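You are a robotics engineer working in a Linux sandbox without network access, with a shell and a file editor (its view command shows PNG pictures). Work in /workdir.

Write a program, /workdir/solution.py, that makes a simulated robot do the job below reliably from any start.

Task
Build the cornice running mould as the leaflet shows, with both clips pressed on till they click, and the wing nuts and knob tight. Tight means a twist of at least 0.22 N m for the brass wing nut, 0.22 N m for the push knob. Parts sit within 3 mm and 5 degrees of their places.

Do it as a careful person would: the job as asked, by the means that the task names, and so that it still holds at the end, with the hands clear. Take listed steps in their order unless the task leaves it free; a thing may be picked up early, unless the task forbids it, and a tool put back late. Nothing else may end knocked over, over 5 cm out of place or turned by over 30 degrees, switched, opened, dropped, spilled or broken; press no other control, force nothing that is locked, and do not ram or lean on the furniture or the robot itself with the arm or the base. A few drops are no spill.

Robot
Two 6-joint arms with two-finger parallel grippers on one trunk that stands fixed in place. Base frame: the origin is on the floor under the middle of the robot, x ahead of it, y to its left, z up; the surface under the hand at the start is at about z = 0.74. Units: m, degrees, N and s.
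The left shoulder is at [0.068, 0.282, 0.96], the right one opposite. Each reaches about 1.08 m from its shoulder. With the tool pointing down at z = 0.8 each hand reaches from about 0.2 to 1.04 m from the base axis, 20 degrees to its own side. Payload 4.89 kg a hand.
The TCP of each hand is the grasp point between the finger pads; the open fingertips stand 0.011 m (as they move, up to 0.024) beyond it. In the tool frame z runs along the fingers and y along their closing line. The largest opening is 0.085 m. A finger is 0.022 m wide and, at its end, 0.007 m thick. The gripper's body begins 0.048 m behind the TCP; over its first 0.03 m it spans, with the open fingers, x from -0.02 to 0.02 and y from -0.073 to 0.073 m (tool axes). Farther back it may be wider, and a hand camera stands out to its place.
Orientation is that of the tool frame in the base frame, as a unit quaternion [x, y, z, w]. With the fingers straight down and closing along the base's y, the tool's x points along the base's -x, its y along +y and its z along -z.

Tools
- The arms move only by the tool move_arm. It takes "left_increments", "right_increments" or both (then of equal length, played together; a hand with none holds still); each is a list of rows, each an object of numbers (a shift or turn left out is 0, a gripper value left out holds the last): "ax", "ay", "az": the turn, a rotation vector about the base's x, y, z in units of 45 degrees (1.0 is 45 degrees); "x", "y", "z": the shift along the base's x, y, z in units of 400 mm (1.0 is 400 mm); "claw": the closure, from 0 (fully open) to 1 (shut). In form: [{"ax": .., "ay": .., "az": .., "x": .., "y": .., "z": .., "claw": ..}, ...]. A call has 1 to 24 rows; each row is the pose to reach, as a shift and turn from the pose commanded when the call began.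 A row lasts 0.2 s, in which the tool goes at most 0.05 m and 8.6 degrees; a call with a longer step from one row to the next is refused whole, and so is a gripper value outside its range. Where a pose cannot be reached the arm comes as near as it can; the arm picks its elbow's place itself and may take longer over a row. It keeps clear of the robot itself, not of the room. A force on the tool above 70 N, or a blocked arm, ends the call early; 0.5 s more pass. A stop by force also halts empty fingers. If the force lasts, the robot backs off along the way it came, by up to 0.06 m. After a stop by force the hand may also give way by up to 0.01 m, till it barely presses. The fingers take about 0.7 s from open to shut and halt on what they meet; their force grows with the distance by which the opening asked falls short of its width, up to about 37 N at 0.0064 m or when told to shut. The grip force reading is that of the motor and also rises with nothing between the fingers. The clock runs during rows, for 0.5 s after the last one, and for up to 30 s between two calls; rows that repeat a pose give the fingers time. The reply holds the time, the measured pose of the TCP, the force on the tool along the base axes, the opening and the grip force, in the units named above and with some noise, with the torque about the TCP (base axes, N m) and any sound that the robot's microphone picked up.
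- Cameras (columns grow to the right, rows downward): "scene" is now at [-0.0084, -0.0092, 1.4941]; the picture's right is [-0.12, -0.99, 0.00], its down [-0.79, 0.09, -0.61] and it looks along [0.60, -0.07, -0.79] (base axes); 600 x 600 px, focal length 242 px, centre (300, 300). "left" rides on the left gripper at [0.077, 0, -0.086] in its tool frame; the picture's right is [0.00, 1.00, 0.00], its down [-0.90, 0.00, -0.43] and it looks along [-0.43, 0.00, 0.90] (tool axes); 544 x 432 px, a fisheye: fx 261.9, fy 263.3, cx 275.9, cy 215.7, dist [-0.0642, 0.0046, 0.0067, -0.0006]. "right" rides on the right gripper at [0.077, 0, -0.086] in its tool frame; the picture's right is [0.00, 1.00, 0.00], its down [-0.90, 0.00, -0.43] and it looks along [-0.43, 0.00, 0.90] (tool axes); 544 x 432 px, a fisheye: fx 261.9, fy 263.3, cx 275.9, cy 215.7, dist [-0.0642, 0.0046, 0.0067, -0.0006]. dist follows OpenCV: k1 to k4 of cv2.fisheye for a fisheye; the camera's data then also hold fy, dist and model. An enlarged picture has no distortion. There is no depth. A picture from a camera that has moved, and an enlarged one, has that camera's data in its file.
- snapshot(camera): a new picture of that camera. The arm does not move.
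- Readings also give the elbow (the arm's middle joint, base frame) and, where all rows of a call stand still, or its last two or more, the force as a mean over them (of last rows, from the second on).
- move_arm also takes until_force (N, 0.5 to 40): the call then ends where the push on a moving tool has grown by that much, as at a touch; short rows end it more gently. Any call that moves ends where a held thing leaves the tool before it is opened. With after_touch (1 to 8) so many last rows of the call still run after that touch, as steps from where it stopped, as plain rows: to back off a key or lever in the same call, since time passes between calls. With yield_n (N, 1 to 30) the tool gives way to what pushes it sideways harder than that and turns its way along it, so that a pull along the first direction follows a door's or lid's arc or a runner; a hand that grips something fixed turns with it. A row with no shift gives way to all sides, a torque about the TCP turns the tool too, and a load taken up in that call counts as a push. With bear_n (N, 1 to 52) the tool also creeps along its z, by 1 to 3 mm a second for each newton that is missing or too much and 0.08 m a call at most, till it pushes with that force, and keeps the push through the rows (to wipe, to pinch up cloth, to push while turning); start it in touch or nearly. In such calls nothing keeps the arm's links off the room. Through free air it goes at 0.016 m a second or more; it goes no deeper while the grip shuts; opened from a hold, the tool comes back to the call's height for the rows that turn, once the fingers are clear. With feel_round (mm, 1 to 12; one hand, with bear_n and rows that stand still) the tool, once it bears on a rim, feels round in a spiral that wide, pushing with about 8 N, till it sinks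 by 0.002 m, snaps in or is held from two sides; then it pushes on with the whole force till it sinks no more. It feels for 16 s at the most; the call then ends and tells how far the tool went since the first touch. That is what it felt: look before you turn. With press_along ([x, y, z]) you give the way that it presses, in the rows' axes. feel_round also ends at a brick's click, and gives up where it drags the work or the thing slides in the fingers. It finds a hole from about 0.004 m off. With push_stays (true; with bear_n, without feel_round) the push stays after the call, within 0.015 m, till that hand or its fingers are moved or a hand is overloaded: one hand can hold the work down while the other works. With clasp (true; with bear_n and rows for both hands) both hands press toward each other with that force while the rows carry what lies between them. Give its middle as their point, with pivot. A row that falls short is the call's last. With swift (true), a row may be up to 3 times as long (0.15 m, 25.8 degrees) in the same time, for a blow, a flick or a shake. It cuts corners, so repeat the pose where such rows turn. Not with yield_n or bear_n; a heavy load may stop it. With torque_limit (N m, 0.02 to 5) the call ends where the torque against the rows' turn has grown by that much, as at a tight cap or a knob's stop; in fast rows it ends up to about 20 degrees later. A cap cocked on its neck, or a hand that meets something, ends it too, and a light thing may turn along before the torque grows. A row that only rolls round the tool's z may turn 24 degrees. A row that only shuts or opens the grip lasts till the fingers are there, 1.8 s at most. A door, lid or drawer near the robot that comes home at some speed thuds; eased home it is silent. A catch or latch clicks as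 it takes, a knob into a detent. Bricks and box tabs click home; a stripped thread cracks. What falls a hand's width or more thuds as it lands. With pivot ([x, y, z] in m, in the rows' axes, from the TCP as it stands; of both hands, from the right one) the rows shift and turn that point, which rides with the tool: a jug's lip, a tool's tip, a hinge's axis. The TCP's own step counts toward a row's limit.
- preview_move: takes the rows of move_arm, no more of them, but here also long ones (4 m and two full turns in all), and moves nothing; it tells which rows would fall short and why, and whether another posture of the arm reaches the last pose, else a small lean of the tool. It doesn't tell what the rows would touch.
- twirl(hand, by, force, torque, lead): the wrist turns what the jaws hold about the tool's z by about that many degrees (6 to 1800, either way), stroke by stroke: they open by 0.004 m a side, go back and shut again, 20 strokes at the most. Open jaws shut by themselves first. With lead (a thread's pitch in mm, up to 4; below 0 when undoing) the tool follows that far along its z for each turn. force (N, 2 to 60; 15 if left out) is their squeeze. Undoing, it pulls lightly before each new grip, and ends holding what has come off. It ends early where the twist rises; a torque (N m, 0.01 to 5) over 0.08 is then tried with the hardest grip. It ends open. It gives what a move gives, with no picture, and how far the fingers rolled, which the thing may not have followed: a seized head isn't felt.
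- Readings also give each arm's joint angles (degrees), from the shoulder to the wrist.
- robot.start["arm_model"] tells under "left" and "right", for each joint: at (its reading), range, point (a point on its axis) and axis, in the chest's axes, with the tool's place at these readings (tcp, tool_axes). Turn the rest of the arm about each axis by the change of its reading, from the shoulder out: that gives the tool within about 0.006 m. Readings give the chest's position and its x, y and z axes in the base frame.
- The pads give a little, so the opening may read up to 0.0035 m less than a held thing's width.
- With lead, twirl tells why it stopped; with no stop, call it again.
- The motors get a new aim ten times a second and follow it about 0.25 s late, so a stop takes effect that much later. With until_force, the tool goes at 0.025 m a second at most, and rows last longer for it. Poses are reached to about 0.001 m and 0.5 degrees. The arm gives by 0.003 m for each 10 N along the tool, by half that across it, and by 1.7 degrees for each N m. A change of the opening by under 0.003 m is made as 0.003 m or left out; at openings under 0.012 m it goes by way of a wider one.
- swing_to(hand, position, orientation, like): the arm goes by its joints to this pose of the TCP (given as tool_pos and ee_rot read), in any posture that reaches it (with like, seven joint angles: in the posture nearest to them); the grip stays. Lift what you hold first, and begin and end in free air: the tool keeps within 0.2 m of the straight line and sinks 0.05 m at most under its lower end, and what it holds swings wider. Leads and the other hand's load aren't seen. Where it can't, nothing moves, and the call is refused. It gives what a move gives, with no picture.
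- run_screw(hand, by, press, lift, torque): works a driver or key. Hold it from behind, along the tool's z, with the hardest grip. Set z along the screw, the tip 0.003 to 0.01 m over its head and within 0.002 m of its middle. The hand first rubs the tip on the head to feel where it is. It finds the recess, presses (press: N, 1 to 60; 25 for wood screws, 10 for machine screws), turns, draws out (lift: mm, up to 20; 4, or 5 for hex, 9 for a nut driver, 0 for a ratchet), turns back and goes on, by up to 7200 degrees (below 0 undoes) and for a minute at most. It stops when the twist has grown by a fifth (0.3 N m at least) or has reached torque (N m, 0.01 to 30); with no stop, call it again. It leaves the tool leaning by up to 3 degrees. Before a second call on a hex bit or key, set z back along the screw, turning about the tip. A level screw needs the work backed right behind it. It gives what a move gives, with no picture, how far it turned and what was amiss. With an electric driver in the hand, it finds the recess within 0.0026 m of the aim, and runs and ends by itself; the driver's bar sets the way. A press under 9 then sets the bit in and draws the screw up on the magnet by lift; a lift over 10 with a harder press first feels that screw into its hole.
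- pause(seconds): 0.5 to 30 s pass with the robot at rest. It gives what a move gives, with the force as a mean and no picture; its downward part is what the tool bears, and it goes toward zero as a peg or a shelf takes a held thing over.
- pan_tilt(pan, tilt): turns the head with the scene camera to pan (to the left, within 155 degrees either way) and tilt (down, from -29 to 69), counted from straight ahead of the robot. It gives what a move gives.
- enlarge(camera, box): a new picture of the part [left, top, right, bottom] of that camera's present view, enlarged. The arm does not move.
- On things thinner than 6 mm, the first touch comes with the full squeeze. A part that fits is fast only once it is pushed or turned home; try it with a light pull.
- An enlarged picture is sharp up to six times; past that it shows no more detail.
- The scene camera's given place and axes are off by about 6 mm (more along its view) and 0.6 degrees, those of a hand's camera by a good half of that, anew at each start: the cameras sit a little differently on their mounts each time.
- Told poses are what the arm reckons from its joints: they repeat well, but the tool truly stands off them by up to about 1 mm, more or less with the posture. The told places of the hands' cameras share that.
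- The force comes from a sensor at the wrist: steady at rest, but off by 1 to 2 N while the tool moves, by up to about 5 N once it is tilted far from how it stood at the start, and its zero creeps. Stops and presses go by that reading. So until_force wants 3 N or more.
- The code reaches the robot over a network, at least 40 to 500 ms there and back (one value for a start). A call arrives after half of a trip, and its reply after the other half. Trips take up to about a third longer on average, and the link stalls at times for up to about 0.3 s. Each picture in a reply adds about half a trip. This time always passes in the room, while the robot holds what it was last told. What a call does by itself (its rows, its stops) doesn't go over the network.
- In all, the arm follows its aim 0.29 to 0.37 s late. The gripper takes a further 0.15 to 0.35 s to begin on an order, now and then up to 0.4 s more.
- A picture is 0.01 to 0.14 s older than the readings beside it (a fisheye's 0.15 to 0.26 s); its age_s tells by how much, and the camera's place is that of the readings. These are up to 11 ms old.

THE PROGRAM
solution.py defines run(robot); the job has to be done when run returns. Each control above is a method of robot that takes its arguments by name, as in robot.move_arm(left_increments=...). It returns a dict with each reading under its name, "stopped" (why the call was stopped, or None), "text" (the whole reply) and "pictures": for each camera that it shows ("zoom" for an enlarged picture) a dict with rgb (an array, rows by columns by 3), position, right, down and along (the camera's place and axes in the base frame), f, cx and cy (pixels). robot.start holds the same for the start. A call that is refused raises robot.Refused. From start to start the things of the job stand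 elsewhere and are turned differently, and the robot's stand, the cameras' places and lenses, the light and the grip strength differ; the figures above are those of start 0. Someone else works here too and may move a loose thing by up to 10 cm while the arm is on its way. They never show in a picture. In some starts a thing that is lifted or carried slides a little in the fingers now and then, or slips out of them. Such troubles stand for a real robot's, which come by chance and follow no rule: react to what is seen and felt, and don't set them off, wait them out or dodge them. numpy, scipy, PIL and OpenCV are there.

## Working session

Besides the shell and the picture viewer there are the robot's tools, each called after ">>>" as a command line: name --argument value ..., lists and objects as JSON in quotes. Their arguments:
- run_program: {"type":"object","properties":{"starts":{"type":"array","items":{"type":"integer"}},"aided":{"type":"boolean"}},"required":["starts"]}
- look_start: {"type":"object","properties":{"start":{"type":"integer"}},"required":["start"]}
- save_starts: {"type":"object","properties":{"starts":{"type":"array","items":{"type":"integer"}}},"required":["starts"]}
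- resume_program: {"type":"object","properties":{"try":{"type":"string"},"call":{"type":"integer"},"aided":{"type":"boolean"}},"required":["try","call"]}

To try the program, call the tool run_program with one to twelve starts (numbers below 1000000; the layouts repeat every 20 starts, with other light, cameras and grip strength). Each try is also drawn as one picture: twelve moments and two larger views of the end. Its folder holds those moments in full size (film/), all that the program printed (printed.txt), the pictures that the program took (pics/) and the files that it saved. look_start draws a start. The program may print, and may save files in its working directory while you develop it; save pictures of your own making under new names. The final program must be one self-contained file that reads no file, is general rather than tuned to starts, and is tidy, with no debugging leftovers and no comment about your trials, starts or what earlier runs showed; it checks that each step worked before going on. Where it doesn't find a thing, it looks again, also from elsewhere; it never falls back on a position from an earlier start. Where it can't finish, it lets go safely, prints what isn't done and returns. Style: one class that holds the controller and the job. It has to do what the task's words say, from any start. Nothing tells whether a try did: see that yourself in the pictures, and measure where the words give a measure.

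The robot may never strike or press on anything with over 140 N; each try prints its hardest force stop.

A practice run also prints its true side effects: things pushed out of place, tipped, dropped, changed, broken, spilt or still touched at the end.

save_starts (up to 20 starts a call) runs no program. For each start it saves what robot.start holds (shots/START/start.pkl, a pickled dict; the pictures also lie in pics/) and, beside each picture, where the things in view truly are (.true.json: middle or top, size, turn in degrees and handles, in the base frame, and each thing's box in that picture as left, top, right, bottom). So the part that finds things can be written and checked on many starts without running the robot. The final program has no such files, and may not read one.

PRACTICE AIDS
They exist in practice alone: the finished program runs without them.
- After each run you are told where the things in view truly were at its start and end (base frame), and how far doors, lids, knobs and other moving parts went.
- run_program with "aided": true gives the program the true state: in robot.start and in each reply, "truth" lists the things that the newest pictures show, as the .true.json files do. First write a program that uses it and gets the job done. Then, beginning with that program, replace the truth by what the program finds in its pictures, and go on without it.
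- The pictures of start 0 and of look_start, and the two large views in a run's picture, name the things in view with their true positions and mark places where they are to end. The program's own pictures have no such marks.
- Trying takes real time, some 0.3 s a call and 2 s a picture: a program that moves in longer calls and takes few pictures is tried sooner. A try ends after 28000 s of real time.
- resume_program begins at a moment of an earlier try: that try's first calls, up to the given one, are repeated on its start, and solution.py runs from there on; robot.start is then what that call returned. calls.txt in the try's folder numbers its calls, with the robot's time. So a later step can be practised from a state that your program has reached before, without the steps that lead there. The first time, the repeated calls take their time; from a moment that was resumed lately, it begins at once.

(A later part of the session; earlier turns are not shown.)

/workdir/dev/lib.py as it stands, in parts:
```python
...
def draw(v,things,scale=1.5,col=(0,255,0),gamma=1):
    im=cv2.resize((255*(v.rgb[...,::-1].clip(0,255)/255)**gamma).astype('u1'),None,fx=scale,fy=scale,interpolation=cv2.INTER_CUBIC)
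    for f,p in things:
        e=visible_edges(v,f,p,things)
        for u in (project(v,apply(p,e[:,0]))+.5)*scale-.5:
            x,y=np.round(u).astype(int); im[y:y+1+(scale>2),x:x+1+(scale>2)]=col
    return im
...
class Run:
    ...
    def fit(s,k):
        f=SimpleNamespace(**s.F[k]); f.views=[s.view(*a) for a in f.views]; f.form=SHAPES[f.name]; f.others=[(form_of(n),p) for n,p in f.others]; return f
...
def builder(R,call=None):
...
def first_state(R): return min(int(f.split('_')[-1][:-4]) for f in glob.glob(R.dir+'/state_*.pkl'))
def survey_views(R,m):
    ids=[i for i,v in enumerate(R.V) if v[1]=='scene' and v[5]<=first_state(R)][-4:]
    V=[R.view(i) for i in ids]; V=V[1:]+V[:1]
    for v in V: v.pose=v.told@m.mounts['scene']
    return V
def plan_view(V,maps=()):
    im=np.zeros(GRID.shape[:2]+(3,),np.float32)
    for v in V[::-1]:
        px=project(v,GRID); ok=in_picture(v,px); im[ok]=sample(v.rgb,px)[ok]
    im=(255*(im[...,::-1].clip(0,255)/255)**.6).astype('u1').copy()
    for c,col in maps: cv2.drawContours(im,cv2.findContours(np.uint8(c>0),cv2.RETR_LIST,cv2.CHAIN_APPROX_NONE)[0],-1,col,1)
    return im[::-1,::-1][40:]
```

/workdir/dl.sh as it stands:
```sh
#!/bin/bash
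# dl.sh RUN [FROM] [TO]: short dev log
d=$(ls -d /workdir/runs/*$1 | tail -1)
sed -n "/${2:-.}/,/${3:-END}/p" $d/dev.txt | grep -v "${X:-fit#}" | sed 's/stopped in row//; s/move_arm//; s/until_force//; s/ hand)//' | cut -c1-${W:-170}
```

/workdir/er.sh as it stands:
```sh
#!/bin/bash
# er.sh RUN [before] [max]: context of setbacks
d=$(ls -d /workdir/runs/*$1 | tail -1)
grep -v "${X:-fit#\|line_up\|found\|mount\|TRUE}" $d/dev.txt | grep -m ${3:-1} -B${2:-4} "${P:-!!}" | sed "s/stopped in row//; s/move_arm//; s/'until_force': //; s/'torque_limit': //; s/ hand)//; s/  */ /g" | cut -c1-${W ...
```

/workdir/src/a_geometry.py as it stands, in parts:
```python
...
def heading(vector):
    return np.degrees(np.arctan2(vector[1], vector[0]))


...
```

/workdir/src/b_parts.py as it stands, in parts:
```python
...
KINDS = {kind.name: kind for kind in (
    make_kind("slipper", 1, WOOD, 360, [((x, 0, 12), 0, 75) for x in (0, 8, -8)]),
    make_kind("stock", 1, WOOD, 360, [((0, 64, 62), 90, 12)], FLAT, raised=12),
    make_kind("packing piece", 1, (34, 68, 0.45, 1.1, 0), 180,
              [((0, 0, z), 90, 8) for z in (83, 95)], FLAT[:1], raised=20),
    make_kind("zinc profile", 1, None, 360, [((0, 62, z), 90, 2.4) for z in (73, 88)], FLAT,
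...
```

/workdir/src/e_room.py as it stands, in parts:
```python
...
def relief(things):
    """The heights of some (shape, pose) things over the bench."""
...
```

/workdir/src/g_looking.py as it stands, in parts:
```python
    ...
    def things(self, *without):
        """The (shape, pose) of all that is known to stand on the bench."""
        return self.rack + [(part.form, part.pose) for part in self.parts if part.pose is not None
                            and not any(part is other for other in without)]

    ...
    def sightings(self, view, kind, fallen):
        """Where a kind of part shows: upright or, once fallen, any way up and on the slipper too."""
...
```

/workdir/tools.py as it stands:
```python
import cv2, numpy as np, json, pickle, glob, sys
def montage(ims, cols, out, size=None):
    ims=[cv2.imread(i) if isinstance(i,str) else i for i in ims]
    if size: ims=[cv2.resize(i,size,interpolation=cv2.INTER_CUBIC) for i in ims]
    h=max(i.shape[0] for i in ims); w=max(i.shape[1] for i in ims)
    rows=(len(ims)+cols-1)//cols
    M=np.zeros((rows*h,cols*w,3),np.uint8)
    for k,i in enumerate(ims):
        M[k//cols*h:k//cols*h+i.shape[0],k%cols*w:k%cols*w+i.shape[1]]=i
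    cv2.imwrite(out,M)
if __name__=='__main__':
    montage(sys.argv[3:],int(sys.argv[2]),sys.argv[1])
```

>>> run_program --starts '[25,28,30,32,33,34,35,22]' --aided true

```text
start 25: the program ran to its end; ended at 1510 s after 736 calls; force stops 0; side effects: none; picture: runs/019_start25/film.png
truly, at the start (base frame, m): mould slipper middle [0.363, 0.078, 0.8], turned -84.0 degrees; cheek block middle [0.363, -0.289, 0.76], turned -110.0 degrees; cheek block middle [0.496, -0.024, 0.76], turned -90.0 degrees; mould stock middle [0.435, 0.26, 0.811], turned -90.0 degrees; zinc cornice profile middle [0.435, 0.32, 0.794], turned -90.0 degrees; packing piece middle [0.37, 0.38, 0.805], turned -90.0 degrees; red pillar middle [0.286, -0.104, 0.772], turned 172.0 degrees; brace middle [0.556, 0.151, 0.745], turned -141.0 degrees; green pillar middle [0.621, 0.112, 0.777], turned 176.0 degrees; brace middle [0.577, -0.263, 0.745], turned -89.0 degrees; saddle clip middle [0.455, 0.025, 0.751], turned -131.0 degrees; saddle clip middle [0.234, 0.12, 0.751], turned 38.0 degrees; brass wing nut middle [0.27, -0.341, 0.75], turned 143.0 degrees; brass wing nut middle [0.483, -0.255, 0.75], turned -26.0 degrees; push knob middle [0.256, -0.009, 0.763], turned -87.0 degrees; rosette middle [0.385, -0.38, 0.751], turned -84.0 degrees
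truly, at the end (base frame, m): mould slipper middle [0.355, -0.029, 0.8], turned -120.0 degrees; cheek block middle [0.339, -0.057, 0.78], turned -120.0 degrees; cheek block middle [0.366, -0.01, 0.78], turned -121.0 degrees; mould stock middle [0.411, -0.061, 0.799], turned -121.0 degrees; zinc cornice profile middle [0.407, -0.068, 0.782], turned -121.0 degrees; packing piece middle [0.349, -0.041, 0.793], turned -120.0 degrees; red pillar middle [0.414, 0.07, 0.792], turned -155.0 degrees; brace middle [0.433, -0.009, 0.83], turned 104.0 degrees; green pillar middle [0.297, -0.128, 0.797], turned 142.0 degrees; brace middle [0.376, -0.107, 0.84], turned -166.0 degrees; saddle clip middle [0.499, -0.115, 0.822], turned -121.0 degrees; saddle clip middle [0.414, -0.064, 0.822], turned 59.0 degrees; brass wing nut middle [0.297, -0.128, 0.855], turned 123.0 degrees; brass wing nut middle [0.413, 0.071, 0.845], turned 33.0 degrees; push knob middle [0.454, -0.087, 0.868], turned -76.0 degrees; running mould leaflet middle [0.764, 0.024, 0.873], turned -93.0 degrees
The mould is built.
JUDGE ok

start 28: the program ran to its end; ended at 614 s after 355 calls; force stops 0; side effects: none; picture: runs/019_start28/film.png
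truly, at the start (base frame, m): mould slipper middle [0.347, 0.024, 0.8], turned -94.0 degrees; cheek block middle [0.265, -0.376, 0.76], turned -79.0 degrees; cheek block middle [0.535, -0.35, 0.76], turned 26.0 degrees; mould stock middle [0.435, 0.21, 0.811], turned -90.0 degrees; zinc cornice profile middle [0.435, 0.27, 0.794], turned -90.0 degrees; packing piece middle [0.37, 0.33, 0.805], turned -90.0 degrees; red pillar middle [0.536, -0.002, 0.772], turned 80.0 degrees; brace middle [0.586, -0.266, 0.745], turned 177.0 degrees; green pillar middle [0.228, -0.061, 0.777], turned -145.0 degrees; brace middle [0.575, -0.109, 0.745], turned -83.0 degrees; saddle clip middle [0.267, 0.087, 0.751], turned -132.0 degrees; saddle clip middle [0.483, 0.0, 0.751], turned 10.0 degrees; brass wing nut middle [0.435, -0.368, 0.75], turned 26.0 degrees; brass wing nut middle [0.341, -0.147, 0.75], turned -5.0 degrees; push knob middle [0.283, -0.227, 0.763], turned -175.0 degrees; running mould leaflet middle [0.738, 0.071, 0.873], turned -97.0 degrees
truly, at the end (base frame, m): mould slipper middle [0.325, -0.045, 0.8], turned -105.0 degrees; cheek block middle [0.331, -0.025, 0.78], turned -105.0 degrees; cheek block middle [0.316, -0.077, 0.78], turned 75.0 degrees; mould stock middle [0.387, -0.062, 0.799], turned -105.0 degrees; zinc cornice profile middle [0.385, -0.071, 0.782], turned -105.0 degrees; packing piece middle [0.37, 0.33, 0.805], turned -90.0 degrees; red pillar middle [0.536, -0.002, 0.772], turned 80.0 degrees; brace middle [0.586, -0.266, 0.745], turned 177.0 degrees; green pillar middle [0.228, -0.061, 0.777], turned -145.0 degrees; brace middle [0.575, -0.109, 0.745], turned -83.0 degrees; saddle clip middle [0.267, 0.087, 0.751], turned -132.0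 degrees; saddle clip middle [0.516, 0.07, 0.751], turned -30.0 degrees; brass wing nut middle [0.435, -0.368, 0.75], turned 26.0 degrees; brass wing nut middle [0.39, -0.335, 0.75], turned 60.0 degrees; push knob middle [0.283, -0.227, 0.763], turned -175.0 degrees; running mould leaflet middle [0.738, 0.071, 0.873], turned -97.0 degrees
Setback: the packing piece could not be moved.
Setback: the packing piece could not be moved.
Setback: the packing piece could not be moved.
Setback: the packing piece could not be moved.
Setback: the packing piece could not be moved.
Setback: the packing piece could not be moved.
Setback: the packing piece could not be moved.
Setback: the packing piece could not be moved.
Not done: packing piece, inner clip, outer clip, red pillar, green pillar, red side's brace, green side's brace, red side's wing nut, green side's wing nut, knob
JUDGE packing piece [-387.1  -53.6   12. ] y15 t0; inner clip [-162.2   85.7  -70.8] y75 t0; outer clip [-162.2  -13.3  -70.8] y75 t0; red pillar [ 18.9 192.7 -20.5] y0 t0

start 30: the program ran to its end; ended at 1385 s after 792 calls; force stops 0; side effects: none; picture: runs/019_start30/film.png
truly, at the start (base frame, m): mould slipper middle [0.366, 0.07, 0.8], turned 76.0 degrees; cheek block middle [0.241, 0.096, 0.76], turned -148.0 degrees; cheek block middle [0.284, -0.163, 0.76], turned -22.0 degrees; mould stock middle [0.435, 0.26, 0.811], turned -90.0 degrees; zinc cornice profile middle [0.435, 0.32, 0.794], turned -90.0 degrees; packing piece middle [0.37, 0.38, 0.805], turned -90.0 degrees; red pillar middle [0.244, -0.08, 0.772], turned -12.0 degrees; brace middle [0.485, -0.115, 0.745], turned -90.0 degrees; green pillar middle [0.48, -0.036, 0.787], turned -102.0 degrees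; brace middle [0.577, -0.253, 0.745], turned 110.0 degrees; saddle clip middle [0.56, -0.023, 0.751], turned -13.0 degrees; saddle clip middle [0.619, 0.018, 0.751], turned 158.0 degrees; brass wing nut middle [0.488, -0.283, 0.75], turned 151.0 degrees; brass wing nut middle [0.485, 0.125, 0.75], turned -150.0 degrees; push knob middle [0.423, -0.313, 0.763], turned -12.0 degrees; running mould leaflet middle [0.759, 0.156, 0.873], turned -89.0 degrees
truly, at the end (base frame, m): mould slipper middle [0.28, 0.046, 0.8], turned -91.0 degrees; cheek block middle [0.279, 0.013, 0.78], turned 90.0 degrees; cheek block middle [0.279, 0.068, 0.78], turned -91.0 degrees; mould stock middle [0.344, 0.046, 0.799], turned -91.0 degrees; zinc cornice profile middle [0.344, 0.038, 0.782], turned -90.0 degrees; packing piece middle [0.28, 0.033, 0.793], turned -90.0 degrees; red pillar middle [0.28, 0.161, 0.792], turned -66.0 degrees; brace middle [0.337, 0.102, 0.83], turned 134.0 degrees; green pillar middle [0.279, -0.069, 0.797], turned -104.0 degrees; brace middle [0.336, -0.012, 0.84], turned -135.0 degrees; saddle clip middle [0.348, 0.045, 0.822], turned 90.0 degrees; saddle clip middle [0.447, 0.043, 0.822], turned -91.0 degrees; brass wing nut middle [0.279, -0.069, 0.855], turned 124.0 degrees; brass wing nut middle [0.281, 0.161, 0.845], turned -174.0 degrees; push knob middle [0.394, 0.045, 0.868], turned -51.0 degrees; running mould leaflet middle [0.759, 0.156, 0.873], turned -89.0 degrees
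Setback: the arm did not get through.
Setback: the fingers did not close on the clip.
The mould is built.
JUDGE ok

start 32: the program ran to its end; ended at 1441 s after 790 calls; force stops 0; side effects: none; picture: runs/019_start32/film.png
truly, at the start (base frame, m): mould slipper middle [0.318, 0.017, 0.8], turned 69.0 degrees; cheek block middle [0.317, -0.194, 0.76], turned -62.0 degrees; cheek block middle [0.547, 0.026, 0.76], turned -34.0 degrees; mould stock middle [0.435, 0.21, 0.811], turned -90.0 degrees; zinc cornice profile middle [0.435, 0.27, 0.794], turned -90.0 degrees; packing piece middle [0.37, 0.33, 0.805], turned -90.0 degrees; red pillar middle [0.606, -0.268, 0.772], turned 125.0 degrees; brace middle [0.478, -0.296, 0.745], turned 80.0 degrees; green pillar middle [0.514, -0.151, 0.777], turned -139.0 degrees; brace middle [0.58, -0.131, 0.745], turned -103.0 degrees; saddle clip middle [0.476, 0.087, 0.751], turned 50.0 degrees; saddle clip middle [0.476, -0.074, 0.751], turned 127.0 degrees; brass wing nut middle [0.236, -0.185, 0.75], turned -134.0 degrees; brass wing nut middle [0.315, -0.299, 0.75], turned -160.0 degrees; push knob middle [0.619, -0.337, 0.763], turned 78.0 degrees; carton leaflet middle [0.769, -0.625, 0.873], turned -90.0 degrees
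truly, at the end (base frame, m): mould slipper middle [0.279, 0.011, 0.8], turned -87.0 degrees; cheek block middle [0.278, 0.033, 0.78], turned -87.0 degrees; cheek block middle [0.281, -0.022, 0.78], turned -87.0 degrees; mould stock middle [0.344, 0.015, 0.799], turned -87.0 degrees; zinc cornice profile middle [0.344, 0.007, 0.782], turned -87.0 degrees; packing piece middle [0.28, -0.003, 0.793], turned -87.0 degrees; red pillar middle [0.273, 0.126, 0.792], turned 160.0 degrees; brace middle [0.339, -0.042, 0.84], turned 48.0 degrees; green pillar middle [0.285, -0.103, 0.797], turned -112.0 degrees; brace middle [0.333, 0.073, 0.83], turned -42.0 degrees; saddle clip middle [0.348, 0.014, 0.822], turned 92.0 degrees; saddle clip middle [0.447, 0.019, 0.822], turned 93.0 degrees; brass wing nut middle [0.273, 0.126, 0.845], turned 128.0 degrees; brass wing nut middle [0.285, -0.103, 0.855], turned 121.0 degrees; push knob middle [0.394, 0.018, 0.868], turned 106.0 degrees; running mould leaflet middle [0.756, -0.001, 0.873], turned -92.0 degrees
Setback: the mould is not where it was.
The mould is built.
JUDGE ok

start 33: the program ran to its end; ended at 1212 s after 749 calls; force stops 0; side effects: none; picture: runs/019_start33/film.png
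truly, at the start (base frame, m): mould slipper middle [0.467, 0.16, 0.8], turned -1.0 degrees; cheek block middle [0.407, 0.059, 0.76], turned 132.0 degrees; cheek block middle [0.497, 0.003, 0.76], turned -38.0 degrees; mould stock middle [0.435, 0.31, 0.811], turned -90.0 degrees; zinc cornice profile middle [0.435, 0.37, 0.794], turned -90.0 degrees; packing piece middle [0.37, 0.43, 0.805], turned -90.0 degrees; red pillar middle [0.387, 0.232, 0.772], turned 177.0 degrees; brace middle [0.282, 0.137, 0.745], turned 92.0 degrees; green pillar middle [0.51, 0.07, 0.777], turned -88.0 degrees; brace middle [0.541, -0.209, 0.745], turned 118.0 degrees; saddle clip middle [0.337, 0.022, 0.751], turned 93.0 degrees; saddle clip middle [0.522, 0.24, 0.751], turned -149.0 degrees; brass wing nut middle [0.287, -0.1, 0.75], turned 95.0 degrees; brass wing nut middle [0.357, -0.191, 0.75], turned 70.0 degrees; push knob middle [0.287, -0.28, 0.763], turned 23.0 degrees; running mould leaflet middle [0.749, 0.061, 0.873], turned -93.0 degrees
truly, at the end (base frame, m): mould slipper middle [0.475, 0.153, 0.8], turned 180.0 degrees; cheek block middle [0.442, 0.153, 0.78], turned 180.0 degrees; cheek block middle [0.497, 0.153, 0.78], turned 0.0 degrees; mould stock middle [0.475, 0.087, 0.799], turned 180.0 degrees; zinc cornice profile middle [0.467, 0.088, 0.782], turned 180.0 degrees; packing piece middle [0.461, 0.152, 0.793], turned -180.0 degrees; red pillar middle [0.59, 0.152, 0.792], turned 173.0 degrees; brace middle [0.533, 0.095, 0.83], turned -135.0 degrees; green pillar middle [0.36, 0.153, 0.797], turned -97.0 degrees; brace middle [0.417, 0.095, 0.84], turned 135.0 degrees; saddle clip middle [0.473, -0.016, 0.822], turned 180.0 degrees; saddle clip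 middle [0.474, 0.083, 0.822], turned 180.0 degrees; brass wing nut middle [0.59, 0.152, 0.845], turned 38.0 degrees; brass wing nut middle [0.36, 0.153, 0.855], turned 122.0 degrees; push knob middle [0.475, 0.037, 0.868], turned 18.0 degrees; running mould leaflet middle [0.749, 0.061, 0.873], turned -93.0 degrees
The mould is built.
JUDGE ok

start 34: the program ran to its end; ended at 1321 s after 735 calls; force stops 0; side effects: none; picture: runs/019_start34/film.png
truly, at the start (base frame, m): mould slipper middle [0.355, 0.06, 0.8], turned -90.0 degrees; cheek block middle [0.25, 0.071, 0.76], turned 48.0 degrees; cheek block middle [0.334, -0.267, 0.76], turned 133.0 degrees; mould stock middle [0.435, 0.26, 0.811], turned -90.0 degrees; zinc cornice profile middle [0.435, 0.32, 0.794], turned -90.0 degrees; packing piece middle [0.37, 0.38, 0.805], turned -90.0 degrees; red pillar middle [0.448, -0.016, 0.772], turned 1.0 degrees; brace middle [0.474, -0.151, 0.745], turned -94.0 degrees; green pillar middle [0.431, -0.069, 0.761], turned 122.0 degrees; brace middle [0.552, -0.258, 0.745], turned 77.0 degrees; saddle clip middle [0.439, 0.066, 0.751], turned -128.0 degrees; saddle clip middle [0.606, 0.124, 0.751], turned 90.0 degrees; brass wing nut middle [0.278, -0.153, 0.75], turned 23.0 degrees; brass wing nut middle [0.6, -0.11, 0.75], turned -128.0 degrees; push knob middle [0.589, -0.014, 0.763], turned 159.0 degrees; running mould leaflet middle [0.75, 0.046, 0.873], turned -90.0 degrees
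truly, at the end (base frame, m): mould slipper middle [0.352, 0.065, 0.8], turned -90.0 degrees; cheek block middle [0.352, 0.087, 0.78], turned 89.0 degrees; cheek block middle [0.352, 0.032, 0.78], turned 90.0 degrees; mould stock middle [0.416, 0.064, 0.799], turned -91.0 degrees; zinc cornice profile middle [0.416, 0.056, 0.782], turned -91.0 degrees; packing piece middle [0.352, 0.051, 0.793], turned -90.0 degrees; red pillar middle [0.353, 0.18, 0.792], turned 36.0 degrees; brace middle [0.409, 0.121, 0.83], turned -46.0 degrees; green pillar middle [0.351, -0.05, 0.797], turned 142.0 degrees; brace middle [0.409, 0.007, 0.84], turned 45.0 degrees; saddle clip middle [0.42, 0.063, 0.822], turned -92.0 degrees; saddle clip middle [0.519, 0.061, 0.822], turned 88.0 degrees; brass wing nut middle [0.353, 0.18, 0.845], turned -55.0 degrees; brass wing nut middle [0.351, -0.05, 0.855], turned -57.0 degrees; push knob middle [0.466, 0.063, 0.868], turned 159.0 degrees; running mould leaflet middle [0.75, 0.046, 0.873], turned -90.0 degrees
The mould is built.
JUDGE outer clip [ 2.3 -1.   0.2] y-2 t0

start 35: the program ran to its end; ended at 1307 s after 855 calls; force stops 0; side effects: none; picture: runs/019_start35/film.png
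truly, at the start (base frame, m): mould slipper middle [0.358, 0.06, 0.8], turned -91.0 degrees; cheek block middle [0.462, 0.066, 0.76], turned -133.0 degrees; cheek block middle [0.27, -0.064, 0.76], turned -29.0 degrees; mould stock middle [0.435, 0.26, 0.811], turned -90.0 degrees; zinc cornice profile middle [0.435, 0.32, 0.794], turned -90.0 degrees; packing piece middle [0.37, 0.38, 0.805], turned -90.0 degrees; red pillar middle [0.429, 0.167, 0.772], turned -168.0 degrees; brace middle [0.476, -0.133, 0.745], turned -91.0 degrees; green pillar middle [0.591, -0.012, 0.777], turned -167.0 degrees; brace middle [0.527, 0.012, 0.745], turned 92.0 degrees; saddle clip middle [0.271, 0.138, 0.751], turned 134.0 degrees; saddle clip middle [0.483, 0.171, 0.751], turned 158.0 degrees; brass wing nut middle [0.499, -0.268, 0.75], turned 12.0 degrees; brass wing nut middle [0.468, -0.326, 0.75], turned 109.0 degrees; push knob middle [0.308, -0.206, 0.763], turned -62.0 degrees; running mould leaflet middle [0.736, 0.101, 0.873], turned -90.0 degrees
truly, at the end (base frame, m): mould slipper middle [0.281, 0.046, 0.8], turned -91.0 degrees; cheek block middle [0.28, 0.068, 0.78], turned -91.0 degrees; cheek block middle [0.28, 0.013, 0.78], turned 89.0 degrees; mould stock middle [0.345, 0.046, 0.799], turned -91.0 degrees; zinc cornice profile middle [0.345, 0.038, 0.782], turned -91.0 degrees; packing piece middle [0.28, 0.033, 0.793], turned -91.0 degrees; red pillar middle [0.282, 0.162, 0.792], turned 156.0 degrees; brace middle [0.336, -0.012, 0.84], turned -136.0 degrees; green pillar middle [0.279, -0.069, 0.797], turned -174.0 degrees; brace middle [0.338, 0.102, 0.83], turned 134.0 degrees; saddle clip middle [0.448, 0.042, 0.822], turned -91.0 degrees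; saddle clip middle [0.349, 0.044, 0.822], turned -91.0 degrees; brass wing nut middle [0.282, 0.161, 0.845], turned -61.0 degrees; brass wing nut middle [0.279, -0.069, 0.855], turned 124.0 degrees; push knob middle [0.395, 0.045, 0.868], turned -81.0 degrees; running mould leaflet middle [0.736, 0.101, 0.873], turned -90.0 degrees
Setback: the fingers met something on the way to the clip.
The mould is built.
JUDGE ok

start 22: the program ran to its end; ended at 1537 s after 848 calls; force stops 0; side effects: none; picture: runs/019_start22/film.png
truly, at the start (base frame, m): mould slipper middle [0.342, 0.085, 0.8], turned 93.0 degrees; cheek block middle [0.282, -0.135, 0.76], turned 32.0 degrees; cheek block middle [0.327, -0.276, 0.76], turned -37.0 degrees; mould stock middle [0.435, 0.26, 0.811], turned -90.0 degrees; zinc cornice profile middle [0.435, 0.32, 0.794], turned -90.0 degrees; packing piece middle [0.37, 0.38, 0.805], turned -90.0 degrees; red pillar middle [0.406, -0.01, 0.763], turned -42.0 degrees; brace middle [0.457, -0.092, 0.745], turned 95.0 degrees; green pillar middle [0.58, -0.185, 0.777], turned -59.0 degrees; brace middle [0.543, -0.058, 0.745], turned -76.0 degrees; saddle clip middle [0.488, 0.099, 0.751], turned -93.0 degrees; saddle clip middle [0.245, 0.182, 0.751], turned 58.0 degrees; brass wing nut middle [0.533, -0.241, 0.75], turned -46.0 degrees; brass wing nut middle [0.249, -0.38, 0.75], turned 69.0 degrees; push knob middle [0.411, -0.272, 0.763], turned 140.0 degrees; running mould leaflet middle [0.728, 0.108, 0.873], turned -80.0 degrees
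truly, at the end (base frame, m): mould slipper middle [0.28, -0.045, 0.8], turned -90.0 degrees; cheek block middle [0.28, -0.078, 0.78], turned 90.0 degrees; cheek block middle [0.28, -0.023, 0.78], turned -90.0 degrees; mould stock middle [0.345, -0.045, 0.799], turned -91.0 degrees; zinc cornice profile middle [0.345, -0.053, 0.782], turned -90.0 degrees; packing piece middle [0.28, -0.059, 0.793], turned -90.0 degrees; red pillar middle [0.28, 0.07, 0.792], turned -55.0 degrees; brace middle [0.337, -0.102, 0.84], turned 45.0 degrees; green pillar middle [0.28, -0.16, 0.797], turned -28.0 degrees; brace middle [0.337, 0.011, 0.83], turned -45.0 degrees; saddle clip middle [0.448, -0.047, 0.822], turned -91.0 degrees; saddle clip middle [0.349, -0.046, 0.822], turned 89.0 degrees; brass wing nut middle [0.28, 0.07, 0.845], turned -48.0 degrees; brass wing nut middle [0.28, -0.16, 0.855], turned 33.0 degrees; push knob middle [0.395, -0.046, 0.868], turned 101.0 degrees; running mould leaflet middle [0.728, 0.108, 0.873], turned -80.0 degrees
Setback: the fingers did not close on the wing nut.
The mould is built.
JUDGE ok
```

```bash
cd /workdir && ./er.sh 019_start28 5 1; echo; ./er.sh 019_start30 4 2; echo; X='found\|mount\|TRUE' ./er.sh 019_start32 7 1; echo; ./er.sh 019_start35 4 1; echo; X='found\|mount\|TRUE' ./er.sh 019_start22 9 1; echo; grep -h "TRUE \(outer\|stock\|zinc\|packing\|knob\)" runs/019_*/dev.txt | cut -d' ' -f4- | sed 's/ yaw.*//; s/  */ /g' | paste - - - - -
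```

```text
[301 518s] take packing piece False o85.2
[303 518s] plan packing piece (374.4,336.8,12.0 y82.7 l0.0) -> left c1.6 w8 o30 (374.4,336.8,110.3 y-7.3 l0.0) (320.9,-58.4,120.3 y-15.3 l0.0)
[336 577s] search [('packing piece', '(392.3,359.3,-0.9 y39.0 l84.7)')]
[336 577s] take packing piece False o85.2
[336 577s] plan packing piece (392.3,359.3,-0.9 y39.0 l84.7) -> None
[336 577s] !! set_aside the packing piece could not be moved (540.0,360.1,210.1 y0.2 l0.2) 

[91 184s] STEP red side's cheek block
[93 184s] plan cheek block (282.9,-164.0,0.0 y157.4 l0.0) -> left c3.3 w64 o85 (282.9,-164.0,28.8 y-22.6 l0.0) (280.0,66.4,48.8 y-90.0 l0.0)
[104 200s] take cheek block True o64.1
[105 204s] {} (279.3,66.0,103.8 y-90.0 l0.3) F[-0.3, -0.1, 0.3] M[-0.01, -0.04, 0.01] o45.9 17 (left: the held thing left the tool; the commanded pose is now the measured one 
[105 204s] !! follow the arm did not get through (279.3,66.0,103.8 y-90.0 l0.3) (280.0,66.1,103.8 y-90.0 l0.0)
[106 208s] !! follow the cheek block slipped out of the fingers (282.8,-162.9,53.8 y-22.1 l0.4) (283.1,-162.8,53.8 y-22.2 l0.0)

[80 175s] fit#63 measure cheek block s0.82/0.79 n683 d[-0.9 1.4 0.4] r[ 0.6 0.1 -0.2]
[80 175s] fit#64 measure cheek block s0.82/0.79 n682 d[ 0. 0. -0.] r[ 0. -0. -0.]
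[80 175s] fit#65 measure cheek block s0.79/0.71 n720 d[ 0. -0.1 0. ] r[-0. -0. 0.]
[80 175s] fit#66 confirm wing nut s0.80/0.79 n334 d[ 0.6 -0.8 0. ] r[ 0. 0. -1.]
[80 175s] fit#67 confirm wing nut s0.78/0.78 n333 d[-0.7 0.1 0. ] r[ 0. 0. -0.]
[84 184s] take cheek block True o29.9
[88 190s] fit#68 confirm slipper s0.28/0.25 n1095 d[-4.2 -1.6 0. ] r[ 0. 0. -0.]
[88 190s] !! line_up the mould is not where it was

[281 412s] {4} (488.6,167.7,26.7 y0.0 l0.2) F[0.3, 0.2, 1.8] M[0.0, 0.02, -0.02] o21.8 7 (left: touch 
[282 414s] put_down (488.0,168.0,0.0 y0.0 l0.0)
[284 414s] plan clip (488.0,168.0,0.0 y0.0 l0.0) -> left c10.6 w20.8 o30 (488.0,168.0,26.3 y-90.0 l0.0) (349.2,44.0,97.3 y0.3 l0.0)
[293 426s] {5} (488.8,167.0,29.2 y-89.6 l0.2) F[0.0, 0.8, 1.0] M[-0.12, -0.01, -0.02] o30.0 14 (left: touch 
[293 426s] !! take the fingers met something on the way to the clip

[637 1118s] fit#278 confirm slipper s0.83/0.83 n213 d[ 0.4 -0.6 0. ] r[0. 0. 0.1]
[637 1118s] fit#279 confirm stock s0.82/0.82 n166 d[-0.2 0.1 0. ] r[ 0. 0. -0.3]
[637 1118s] fit#280 confirm wing nut s0.46/0.46 n157 d[-0.2 0.4 0. ] r[-0. 0. 1.8]
[637 1118s] STEP green side's wing nut
[637 1118s] plan wing nut (248.9,-380.4,0.0 y-111.9 l0.0) -> None
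[639 1118s] plan wing nut (248.9,-380.4,0.0 y-111.9 l0.0) -> right c9.0 w16 o38 (254.7,-366.1,25.9 y68.1 l45.0) (475.4,-322.0,25.9 y0.0 l45.0)
[645 1126s] fit#281 measure wing nut s0.77/0.77 n270 d[-0.1 0.7 -0.5] r[ 0.3 -0.1 0.7]
[645 1126s] fit#282 measure wing nut s0.77/0.77 n270 d[-0. 0. 0.] r[0. 0. 0.]
[645 1126s] fit#283 measure wing nut s0.77/0.77 n270 d[0. 0.1 0. ] r[0. 0. 0.]
[648 1134s] !! take the fingers did not close on the wing nut

stock [-0.4 0. -0.5]	zinc profile [ 0.2 0. -0.5]	packing piece [0.8 0. 0. ]	outer clip [0.3 0. 0.2]	knob [ 0.6 0. -0.5]
stock [-0.7 -0.5 -0.5]	zinc profile [-0. -0.5 -0.5]	packing piece [0.2 0.8 0. ]	outer clip [ 0.8 -0.3 0.2]	knob [ 0.3 -0.3 -0.5]
stock [-0. -0.7 -0.5]	zinc profile [ 1.8 -0.3 -0.5]	packing piece [-387.1 -53.6 12. ]	outer clip [-162.2 -13.3 -70.8]	knob [ 186.3 -108.5 -105.5]
stock [-1.5 -1. -0.5]	zinc profile [-0.9 -0.9 -0.5]	packing piece [-0.2 0.2 0. ]	outer clip [-1.6 -1. 0.2]	knob [-1.4 -1. -0.5]
stock [-1. 0.1 -0.5]	zinc profile [-0.4 -0.3 -0.5]	packing piece [0.8 0.3 0. ]	outer clip [-0.9 0.2 0.2]	knob [-1.4 0.2 -0.5]
stock [-0.4 1. -0.5]	zinc profile [ 0.2 0. -0.5]	packing piece [0.8 1. 0. ]	outer clip [0.3 1. 0.2]	knob [-0.4 1. -0.5]
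stock [ 0.6 -1. -0.5]	zinc profile [ 1.2 -1. -0.5]	packing piece [0.8 0. 0. ]	outer clip [ 2.3 -1. 0.2]	knob [ 1.6 -1. -0.5]
stock [-1.5 -1. -0.5]	zinc profile [-0.9 -0.9 -0.5]	packing piece [-0.2 -0.8 0. ]	outer clip [-0.6 -1. 0.2]	knob [-1.4 -1. -0.5]
```

```bash
cd /workdir && X=zzz ./dl.sh 019_start28 "STEP packing" "!!" | grep -v "line_up" | head -16 | cut -c1-150; grep -m1 "found packing" runs/019_start28/dev.txt; echo;  X='found\|mount\|TRUE' ./er.sh 019_start35 22 1 | grep -v "^--" | cut -c1-150| grep "plan\|measure\|take"; echo; X='found\|mount\|TRUE' P="did not close" ./er.sh 019_start30 7 1 | cut -c1-150
```

```text
[266 466s] STEP packing piece
[268 466s]  plan packing piece (374.3,334.4,12.0 y80.2 l0.0) -> left c1.6 w8 o30 (374.3,334.4,110.3 y-9.8 l0.0) (320.9,-58.4,120.3 y-15.3 l0.0)
[274 473s]    fit#133 measure packing piece s0.26/0.17 n644 d[-5.  -1.3 30.3] r[2.2 4.8 3.6]
[274 473s]    fit#134 measure packing piece s0.28/0.18 n642 d[ 0.5 -0.3 -3.5] r[-0.2 -0.9  0.7]
[274 473s]    fit#135 measure packing piece s0.31/0.19 n594 d[-0.5  0.8  0. ] r[0.  0.  0.5]
[301 518s]  search [('packing piece', '(374.4,336.8,12.0 y82.7 l0.0)')]
[301 518s]  take packing piece False o85.2
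[303 518s]  plan packing piece (374.4,336.8,12.0 y82.7 l0.0) -> left c1.6 w8 o30 (374.4,336.8,110.3 y-7.3 l0.0) (320.9,-58.4,120.3 y-15.3 l0.0)
[309 531s]    fit#136 measure packing piece s0.28/0.21 n640 d[  3.6   3.1 -23.2] r[-0.6  0.8 -3. ]
[309 531s]    fit#137 measure packing piece s0.29/0.20 n638 d[ 1.1  0.1 -0.8] r[ 0.2  0.7 -0.2]
[309 531s]    fit#138 measure packing piece s0.31/0.23 n640 d[-0.1 -0.4  0. ] r[-0.   0.   0.4]
[336 577s]  search [('packing piece', '(392.3,359.3,-0.9 y39.0 l84.7)')]
[336 577s]  take packing piece False o85.2
[336 577s]  plan packing piece (392.3,359.3,-0.9 y39.0 l84.7) -> None
[336 577s] !! set_aside the packing piece could not be moved (540.0,360.1,210.1 y0.2 l0.2) 
[338 587s] STEP packing piece
[51 122s]   found packing piece None

[264 390s] plan clip (483.0,170.4,0.0 y158.1 l0.0) -> None
[266 390s] plan clip (483.0,170.4,0.0 y158.1 l0.0) -> left c4.2 w22 o44 (483.0,170.4,26.2 y-21.9 l0.0) (488.0,168.0,26.2 y0.0 l0.0)
[272 396s] fit#157 measure clip s0.71/0.61 n514 d[-0.3 0.2 0.5] r[ 0. -0.4 -0.2]
[272 396s] fit#158 measure clip s0.71/0.61 n514 d[-0. 0. 0.] r[-0. 0. -0.]
[272 396s] fit#159 measure clip s0.71/0.62 n514 d[ 0.2 -0. 0. ] r[ 0. -0. 0.]
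[276 405s] take clip True o21.8
[284 414s] plan clip (488.0,168.0,0.0 y0.0 l0.0) -> left c10.6 w20.8 o30 (488.0,168.0,26.3 y-90.0 l0.0) (349.2,44.0,97.3 y0.3 l0.0)
[291 420s] fit#165 measure clip s0.69/0.66 n536 d[ 0.1 -1. 0.4] r[ 0.4 -0. 0.3]
[291 420s] fit#166 measure clip s0.69/0.66 n536 d[ 0. -0. -0.] r[0.1 0. 0. ]
[291 420s] fit#167 measure clip s0.68/0.66 n536 d[ 0. -0.1 0. ] r[ 0. -0. 0.1]
[293 426s] !! take the fingers met something on the way to the clip

[344 556s] put_down (572.0,-112.0,0.0 y0.0 l0.0)
[346 556s] plan clip (617.5,17.7,0.0 y158.0 l0.0) -> right c8.5 w20.8 o43 (617.5,17.7,26.3 y68.0 l0.0) (447.6,45.1,97.3 y0.1 l0.0)
[353 564s] fit#181 measure clip s0.75/0.61 n534 d[ 0.5 -0.9 0.3] r[0.5 0.1 0.2]
[353 564s] fit#182 measure clip s0.75/0.61 n534 d[-0. -0. 0.] r[ 0.1 -0. 0. ]
[353 564s] fit#183 measure clip s0.74/0.61 n534 d[0. 0.1 0. ] r[-0. -0. -0.]
[353 564s] fit#184 confirm brace s0.91/0.90 n384 d[-0.9 -0.6 0. ] r[ 0. 0. -0.1]
[353 564s] fit#185 confirm green pillar s0.78/0.75 n249 d[-0.3 -0.4 0. ] r[0. 0. 0.]
[356 573s] !! take the fingers did not close on the clip
```

```bash
cd /workdir/dev && cat > t12.py <<'E'
from lib import *
ims=[]
for n,k in (('019_start28',135),('019_start35',167),('019_start30',183),('019_start22',283)):
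    R=Run(n); f=R.fit(k); v=f.views[2]
    ims.append(cv2.resize(draw(v,[(f.form,f.pose)],1,gamma=.7),(544,432)))
R=Run('019_start28'); m=builder(R,first_state(R)); V=survey_views(R,m)
ims.append(cv2.resize(draw(V[0],[],1,gamma=.7),(544,432)))
R=Run('019_start35'); m=builder(R,284); V=survey_views(R,m)
ims.append(cv2.resize(plan_view(V,[(m.clutter,(0,0,255)),(relief(m.things()),(0,255,0))])[:,80:426],(544,432)))
cv2.imwrite('/workdir/tmp/a.png',np.vstack([np.hstack(ims[i:i+3]) for i in (0,3)]))
E
python3 t12.py; grep -h "^35[5-6] " ../runs/019_start30/calls.txt; ls ../runs/019_start30
```

```text
355 570.8 s move_arm
356 572.9 s move_arm
calls.txt
dev.txt
film
film.png
log.pkl
pics
printed.txt
solution.py
state_108.pkl
state_140.pkl
state_167.pkl
state_194.pkl
state_227.pkl
state_265.pkl
state_298.pkl
state_33.pkl
state_358.pkl
state_421.pkl
state_448.pkl
state_481.pkl
state_509.pkl
state_541.pkl
state_626.pkl
state_713.pkl
state_791.pkl
state_91.pkl
```

View /workdir/tmp/a.png

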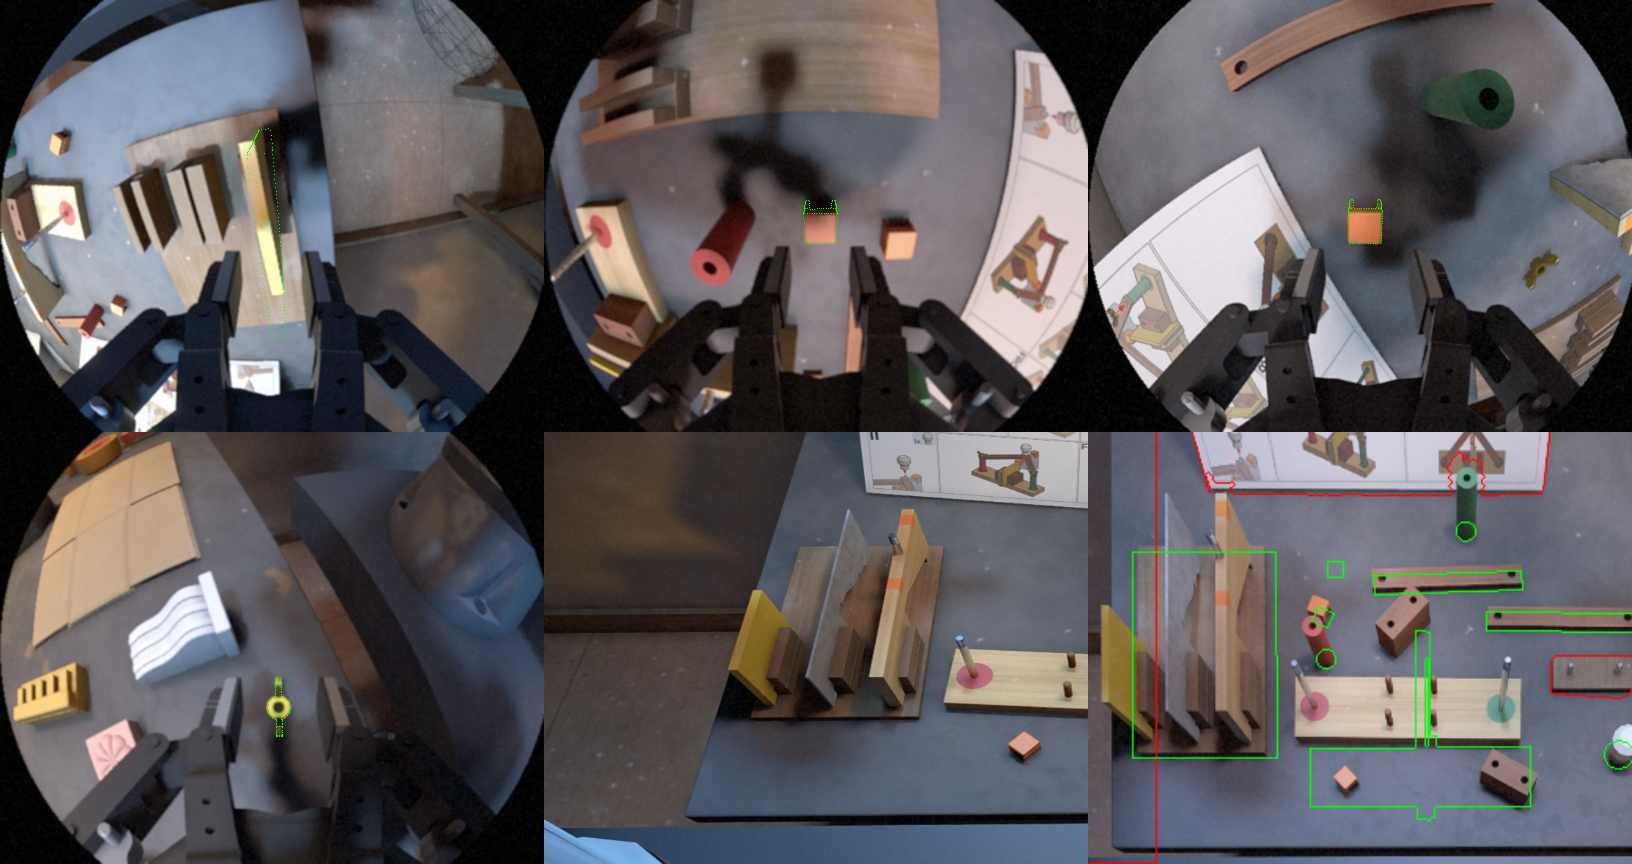

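```bash
cd /workdir && for r in 019_start30 019_start22; do grep -A12 "did not close" runs/$r/dev.txt | grep "search\|measure\|take" | cut -c1-130 | head -6; done; grep -A9 "slipped out" runs/019_start30/dev.txt | grep -v fit# | cut -c1-140; cd dev; cat > t13.py <<'E'
from lib import *
for n in sys.argv[2:]:
    R=Run(n); m=builder(R,first_state(R)); V=survey_views(R,m); m.rack=[]
    k=KINDS[sys.argv[1]]
    seen=False
    for p in m.parts:
        seen|=p.kind is k
        if seen: p.pose=None
    f=sorted([s for v in V[:3] for s in m.sightings(v,k,False)],key=lambda s:-s[0])[:2]
    print(n,[(round(s,2),p[:2,3].round(),round(heading(p[:3,0]))) for s,p in f])
E
python3 t13.py "packing piece" 019_start{28,25,30,32,33,34,35,22} 018_start{26,27,29,31,21} | sed 's/np.float64//g; s/array//g'
```

```text
[356 573s] !! take the fingers did not close on the clip
[366 582s]    fit#186 measure clip s0.15/0.10 n526 d[-8.  -9.9 38.9] r[0.2 0.3 1.3]
[366 582s]    fit#187 measure clip s0.18/0.13 n518 d[-1.2  2.2 -1. ] r[-0.3 -0.4  0.6]
[366 582s]    fit#188 measure clip s0.13/0.08 n528 d[ 0.4 -0.1  0. ] r[0.  0.  0.5]
[369 587s]  search [('clip', '(592.8,-40.1,0.0 y167.0 l0.0)')]
[369 587s]  take clip False o85.1
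[648 1134s] !! take the fingers did not close on the wing nut
[658 1143s]    fit#284 measure wing nut s0.76/0.41 n280 d[-3.1 -7.7 -0.4] r[-0.5  0.3 -0.2]
[658 1143s]    fit#285 measure wing nut s0.77/0.43 n280 d[-0.  -0.1 -0.4] r[ 0.8 -0.3 -0.1]
[658 1143s]    fit#286 measure wing nut s0.77/0.39 n282 d[0.1 0.2 0. ] r[0.  0.  0.2]
[658 1143s]  take wing nut False o38.1
[666 1150s]    fit#287 measure wing nut s0.78/0.78 n270 d[-0.3 -0.   0.3] r[-0.7  0.7 -0.3]
[106 208s] !! follow the cheek block slipped out of the fingers (282.8,-162.9,53.8 y-22.1 l0.4) (283.1,-162.8,53.8 y-22.2 l0.0)
[108 212s] STEP red side's cheek block
[112 222s]  search [('cheek block', '(280.9,69.9,20.0 y89.6 l0.0)')]
[115 229s]  plan cheek block (280.9,69.9,20.0 y89.6 l0.0) -> left c3.2 w30 o52 (280.9,69.9,54.7 y-0.4 l0.0) (280.0,66.4,54.7 y-0.0 l0.0)
[125 245s]  take cheek block True o30.0
019_start28 [((0.31), ([368., 340.]), 101), ((0.25), ([380., 326.]), 103)]
019_start25 [((0.78), ([371., 381.]), 90), ((0.78), ([372., 381.]), 90)]
019_start30 [((0.69), ([369., 379.]), 90), ((0.69), ([370., 380.]), 90)]
019_start32 [((0.32), ([374., 340.]), 95), ((0.31), ([366., 338.]), 101)]
019_start33 [((0.66), ([371., 431.]), 90), ((0.66), ([371., 430.]), 90)]
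019_start34 [((0.7), ([369., 381.]), 90), ((0.7), ([369., 381.]), 90)]
019_start35 [((0.73), ([370., 380.]), 90), ((0.27), ([ 451., -423.]), 84)]
019_start22 [((0.69), ([368., 380.]), 90), ((0.69), ([368., 380.]), 90)]
018_start26 [((0.7), ([371., 480.]), 90), ((0.7), ([372., 481.]), 90)]
018_start27 [((0.72), ([371., 381.]), 90), ((0.71), ([371., 381.]), 90)]
018_start29 [((0.7), ([371., 481.]), 90), ((0.48), ([374., 486.]), 89)]
018_start31 [((0.57), ([370., 380.]), 90), ((0.26), ([371., 376.]), 85)]
018_start21 [((0.32), ([377., 341.]), 94), ((0.3), ([368., 339.]), 100)]
```

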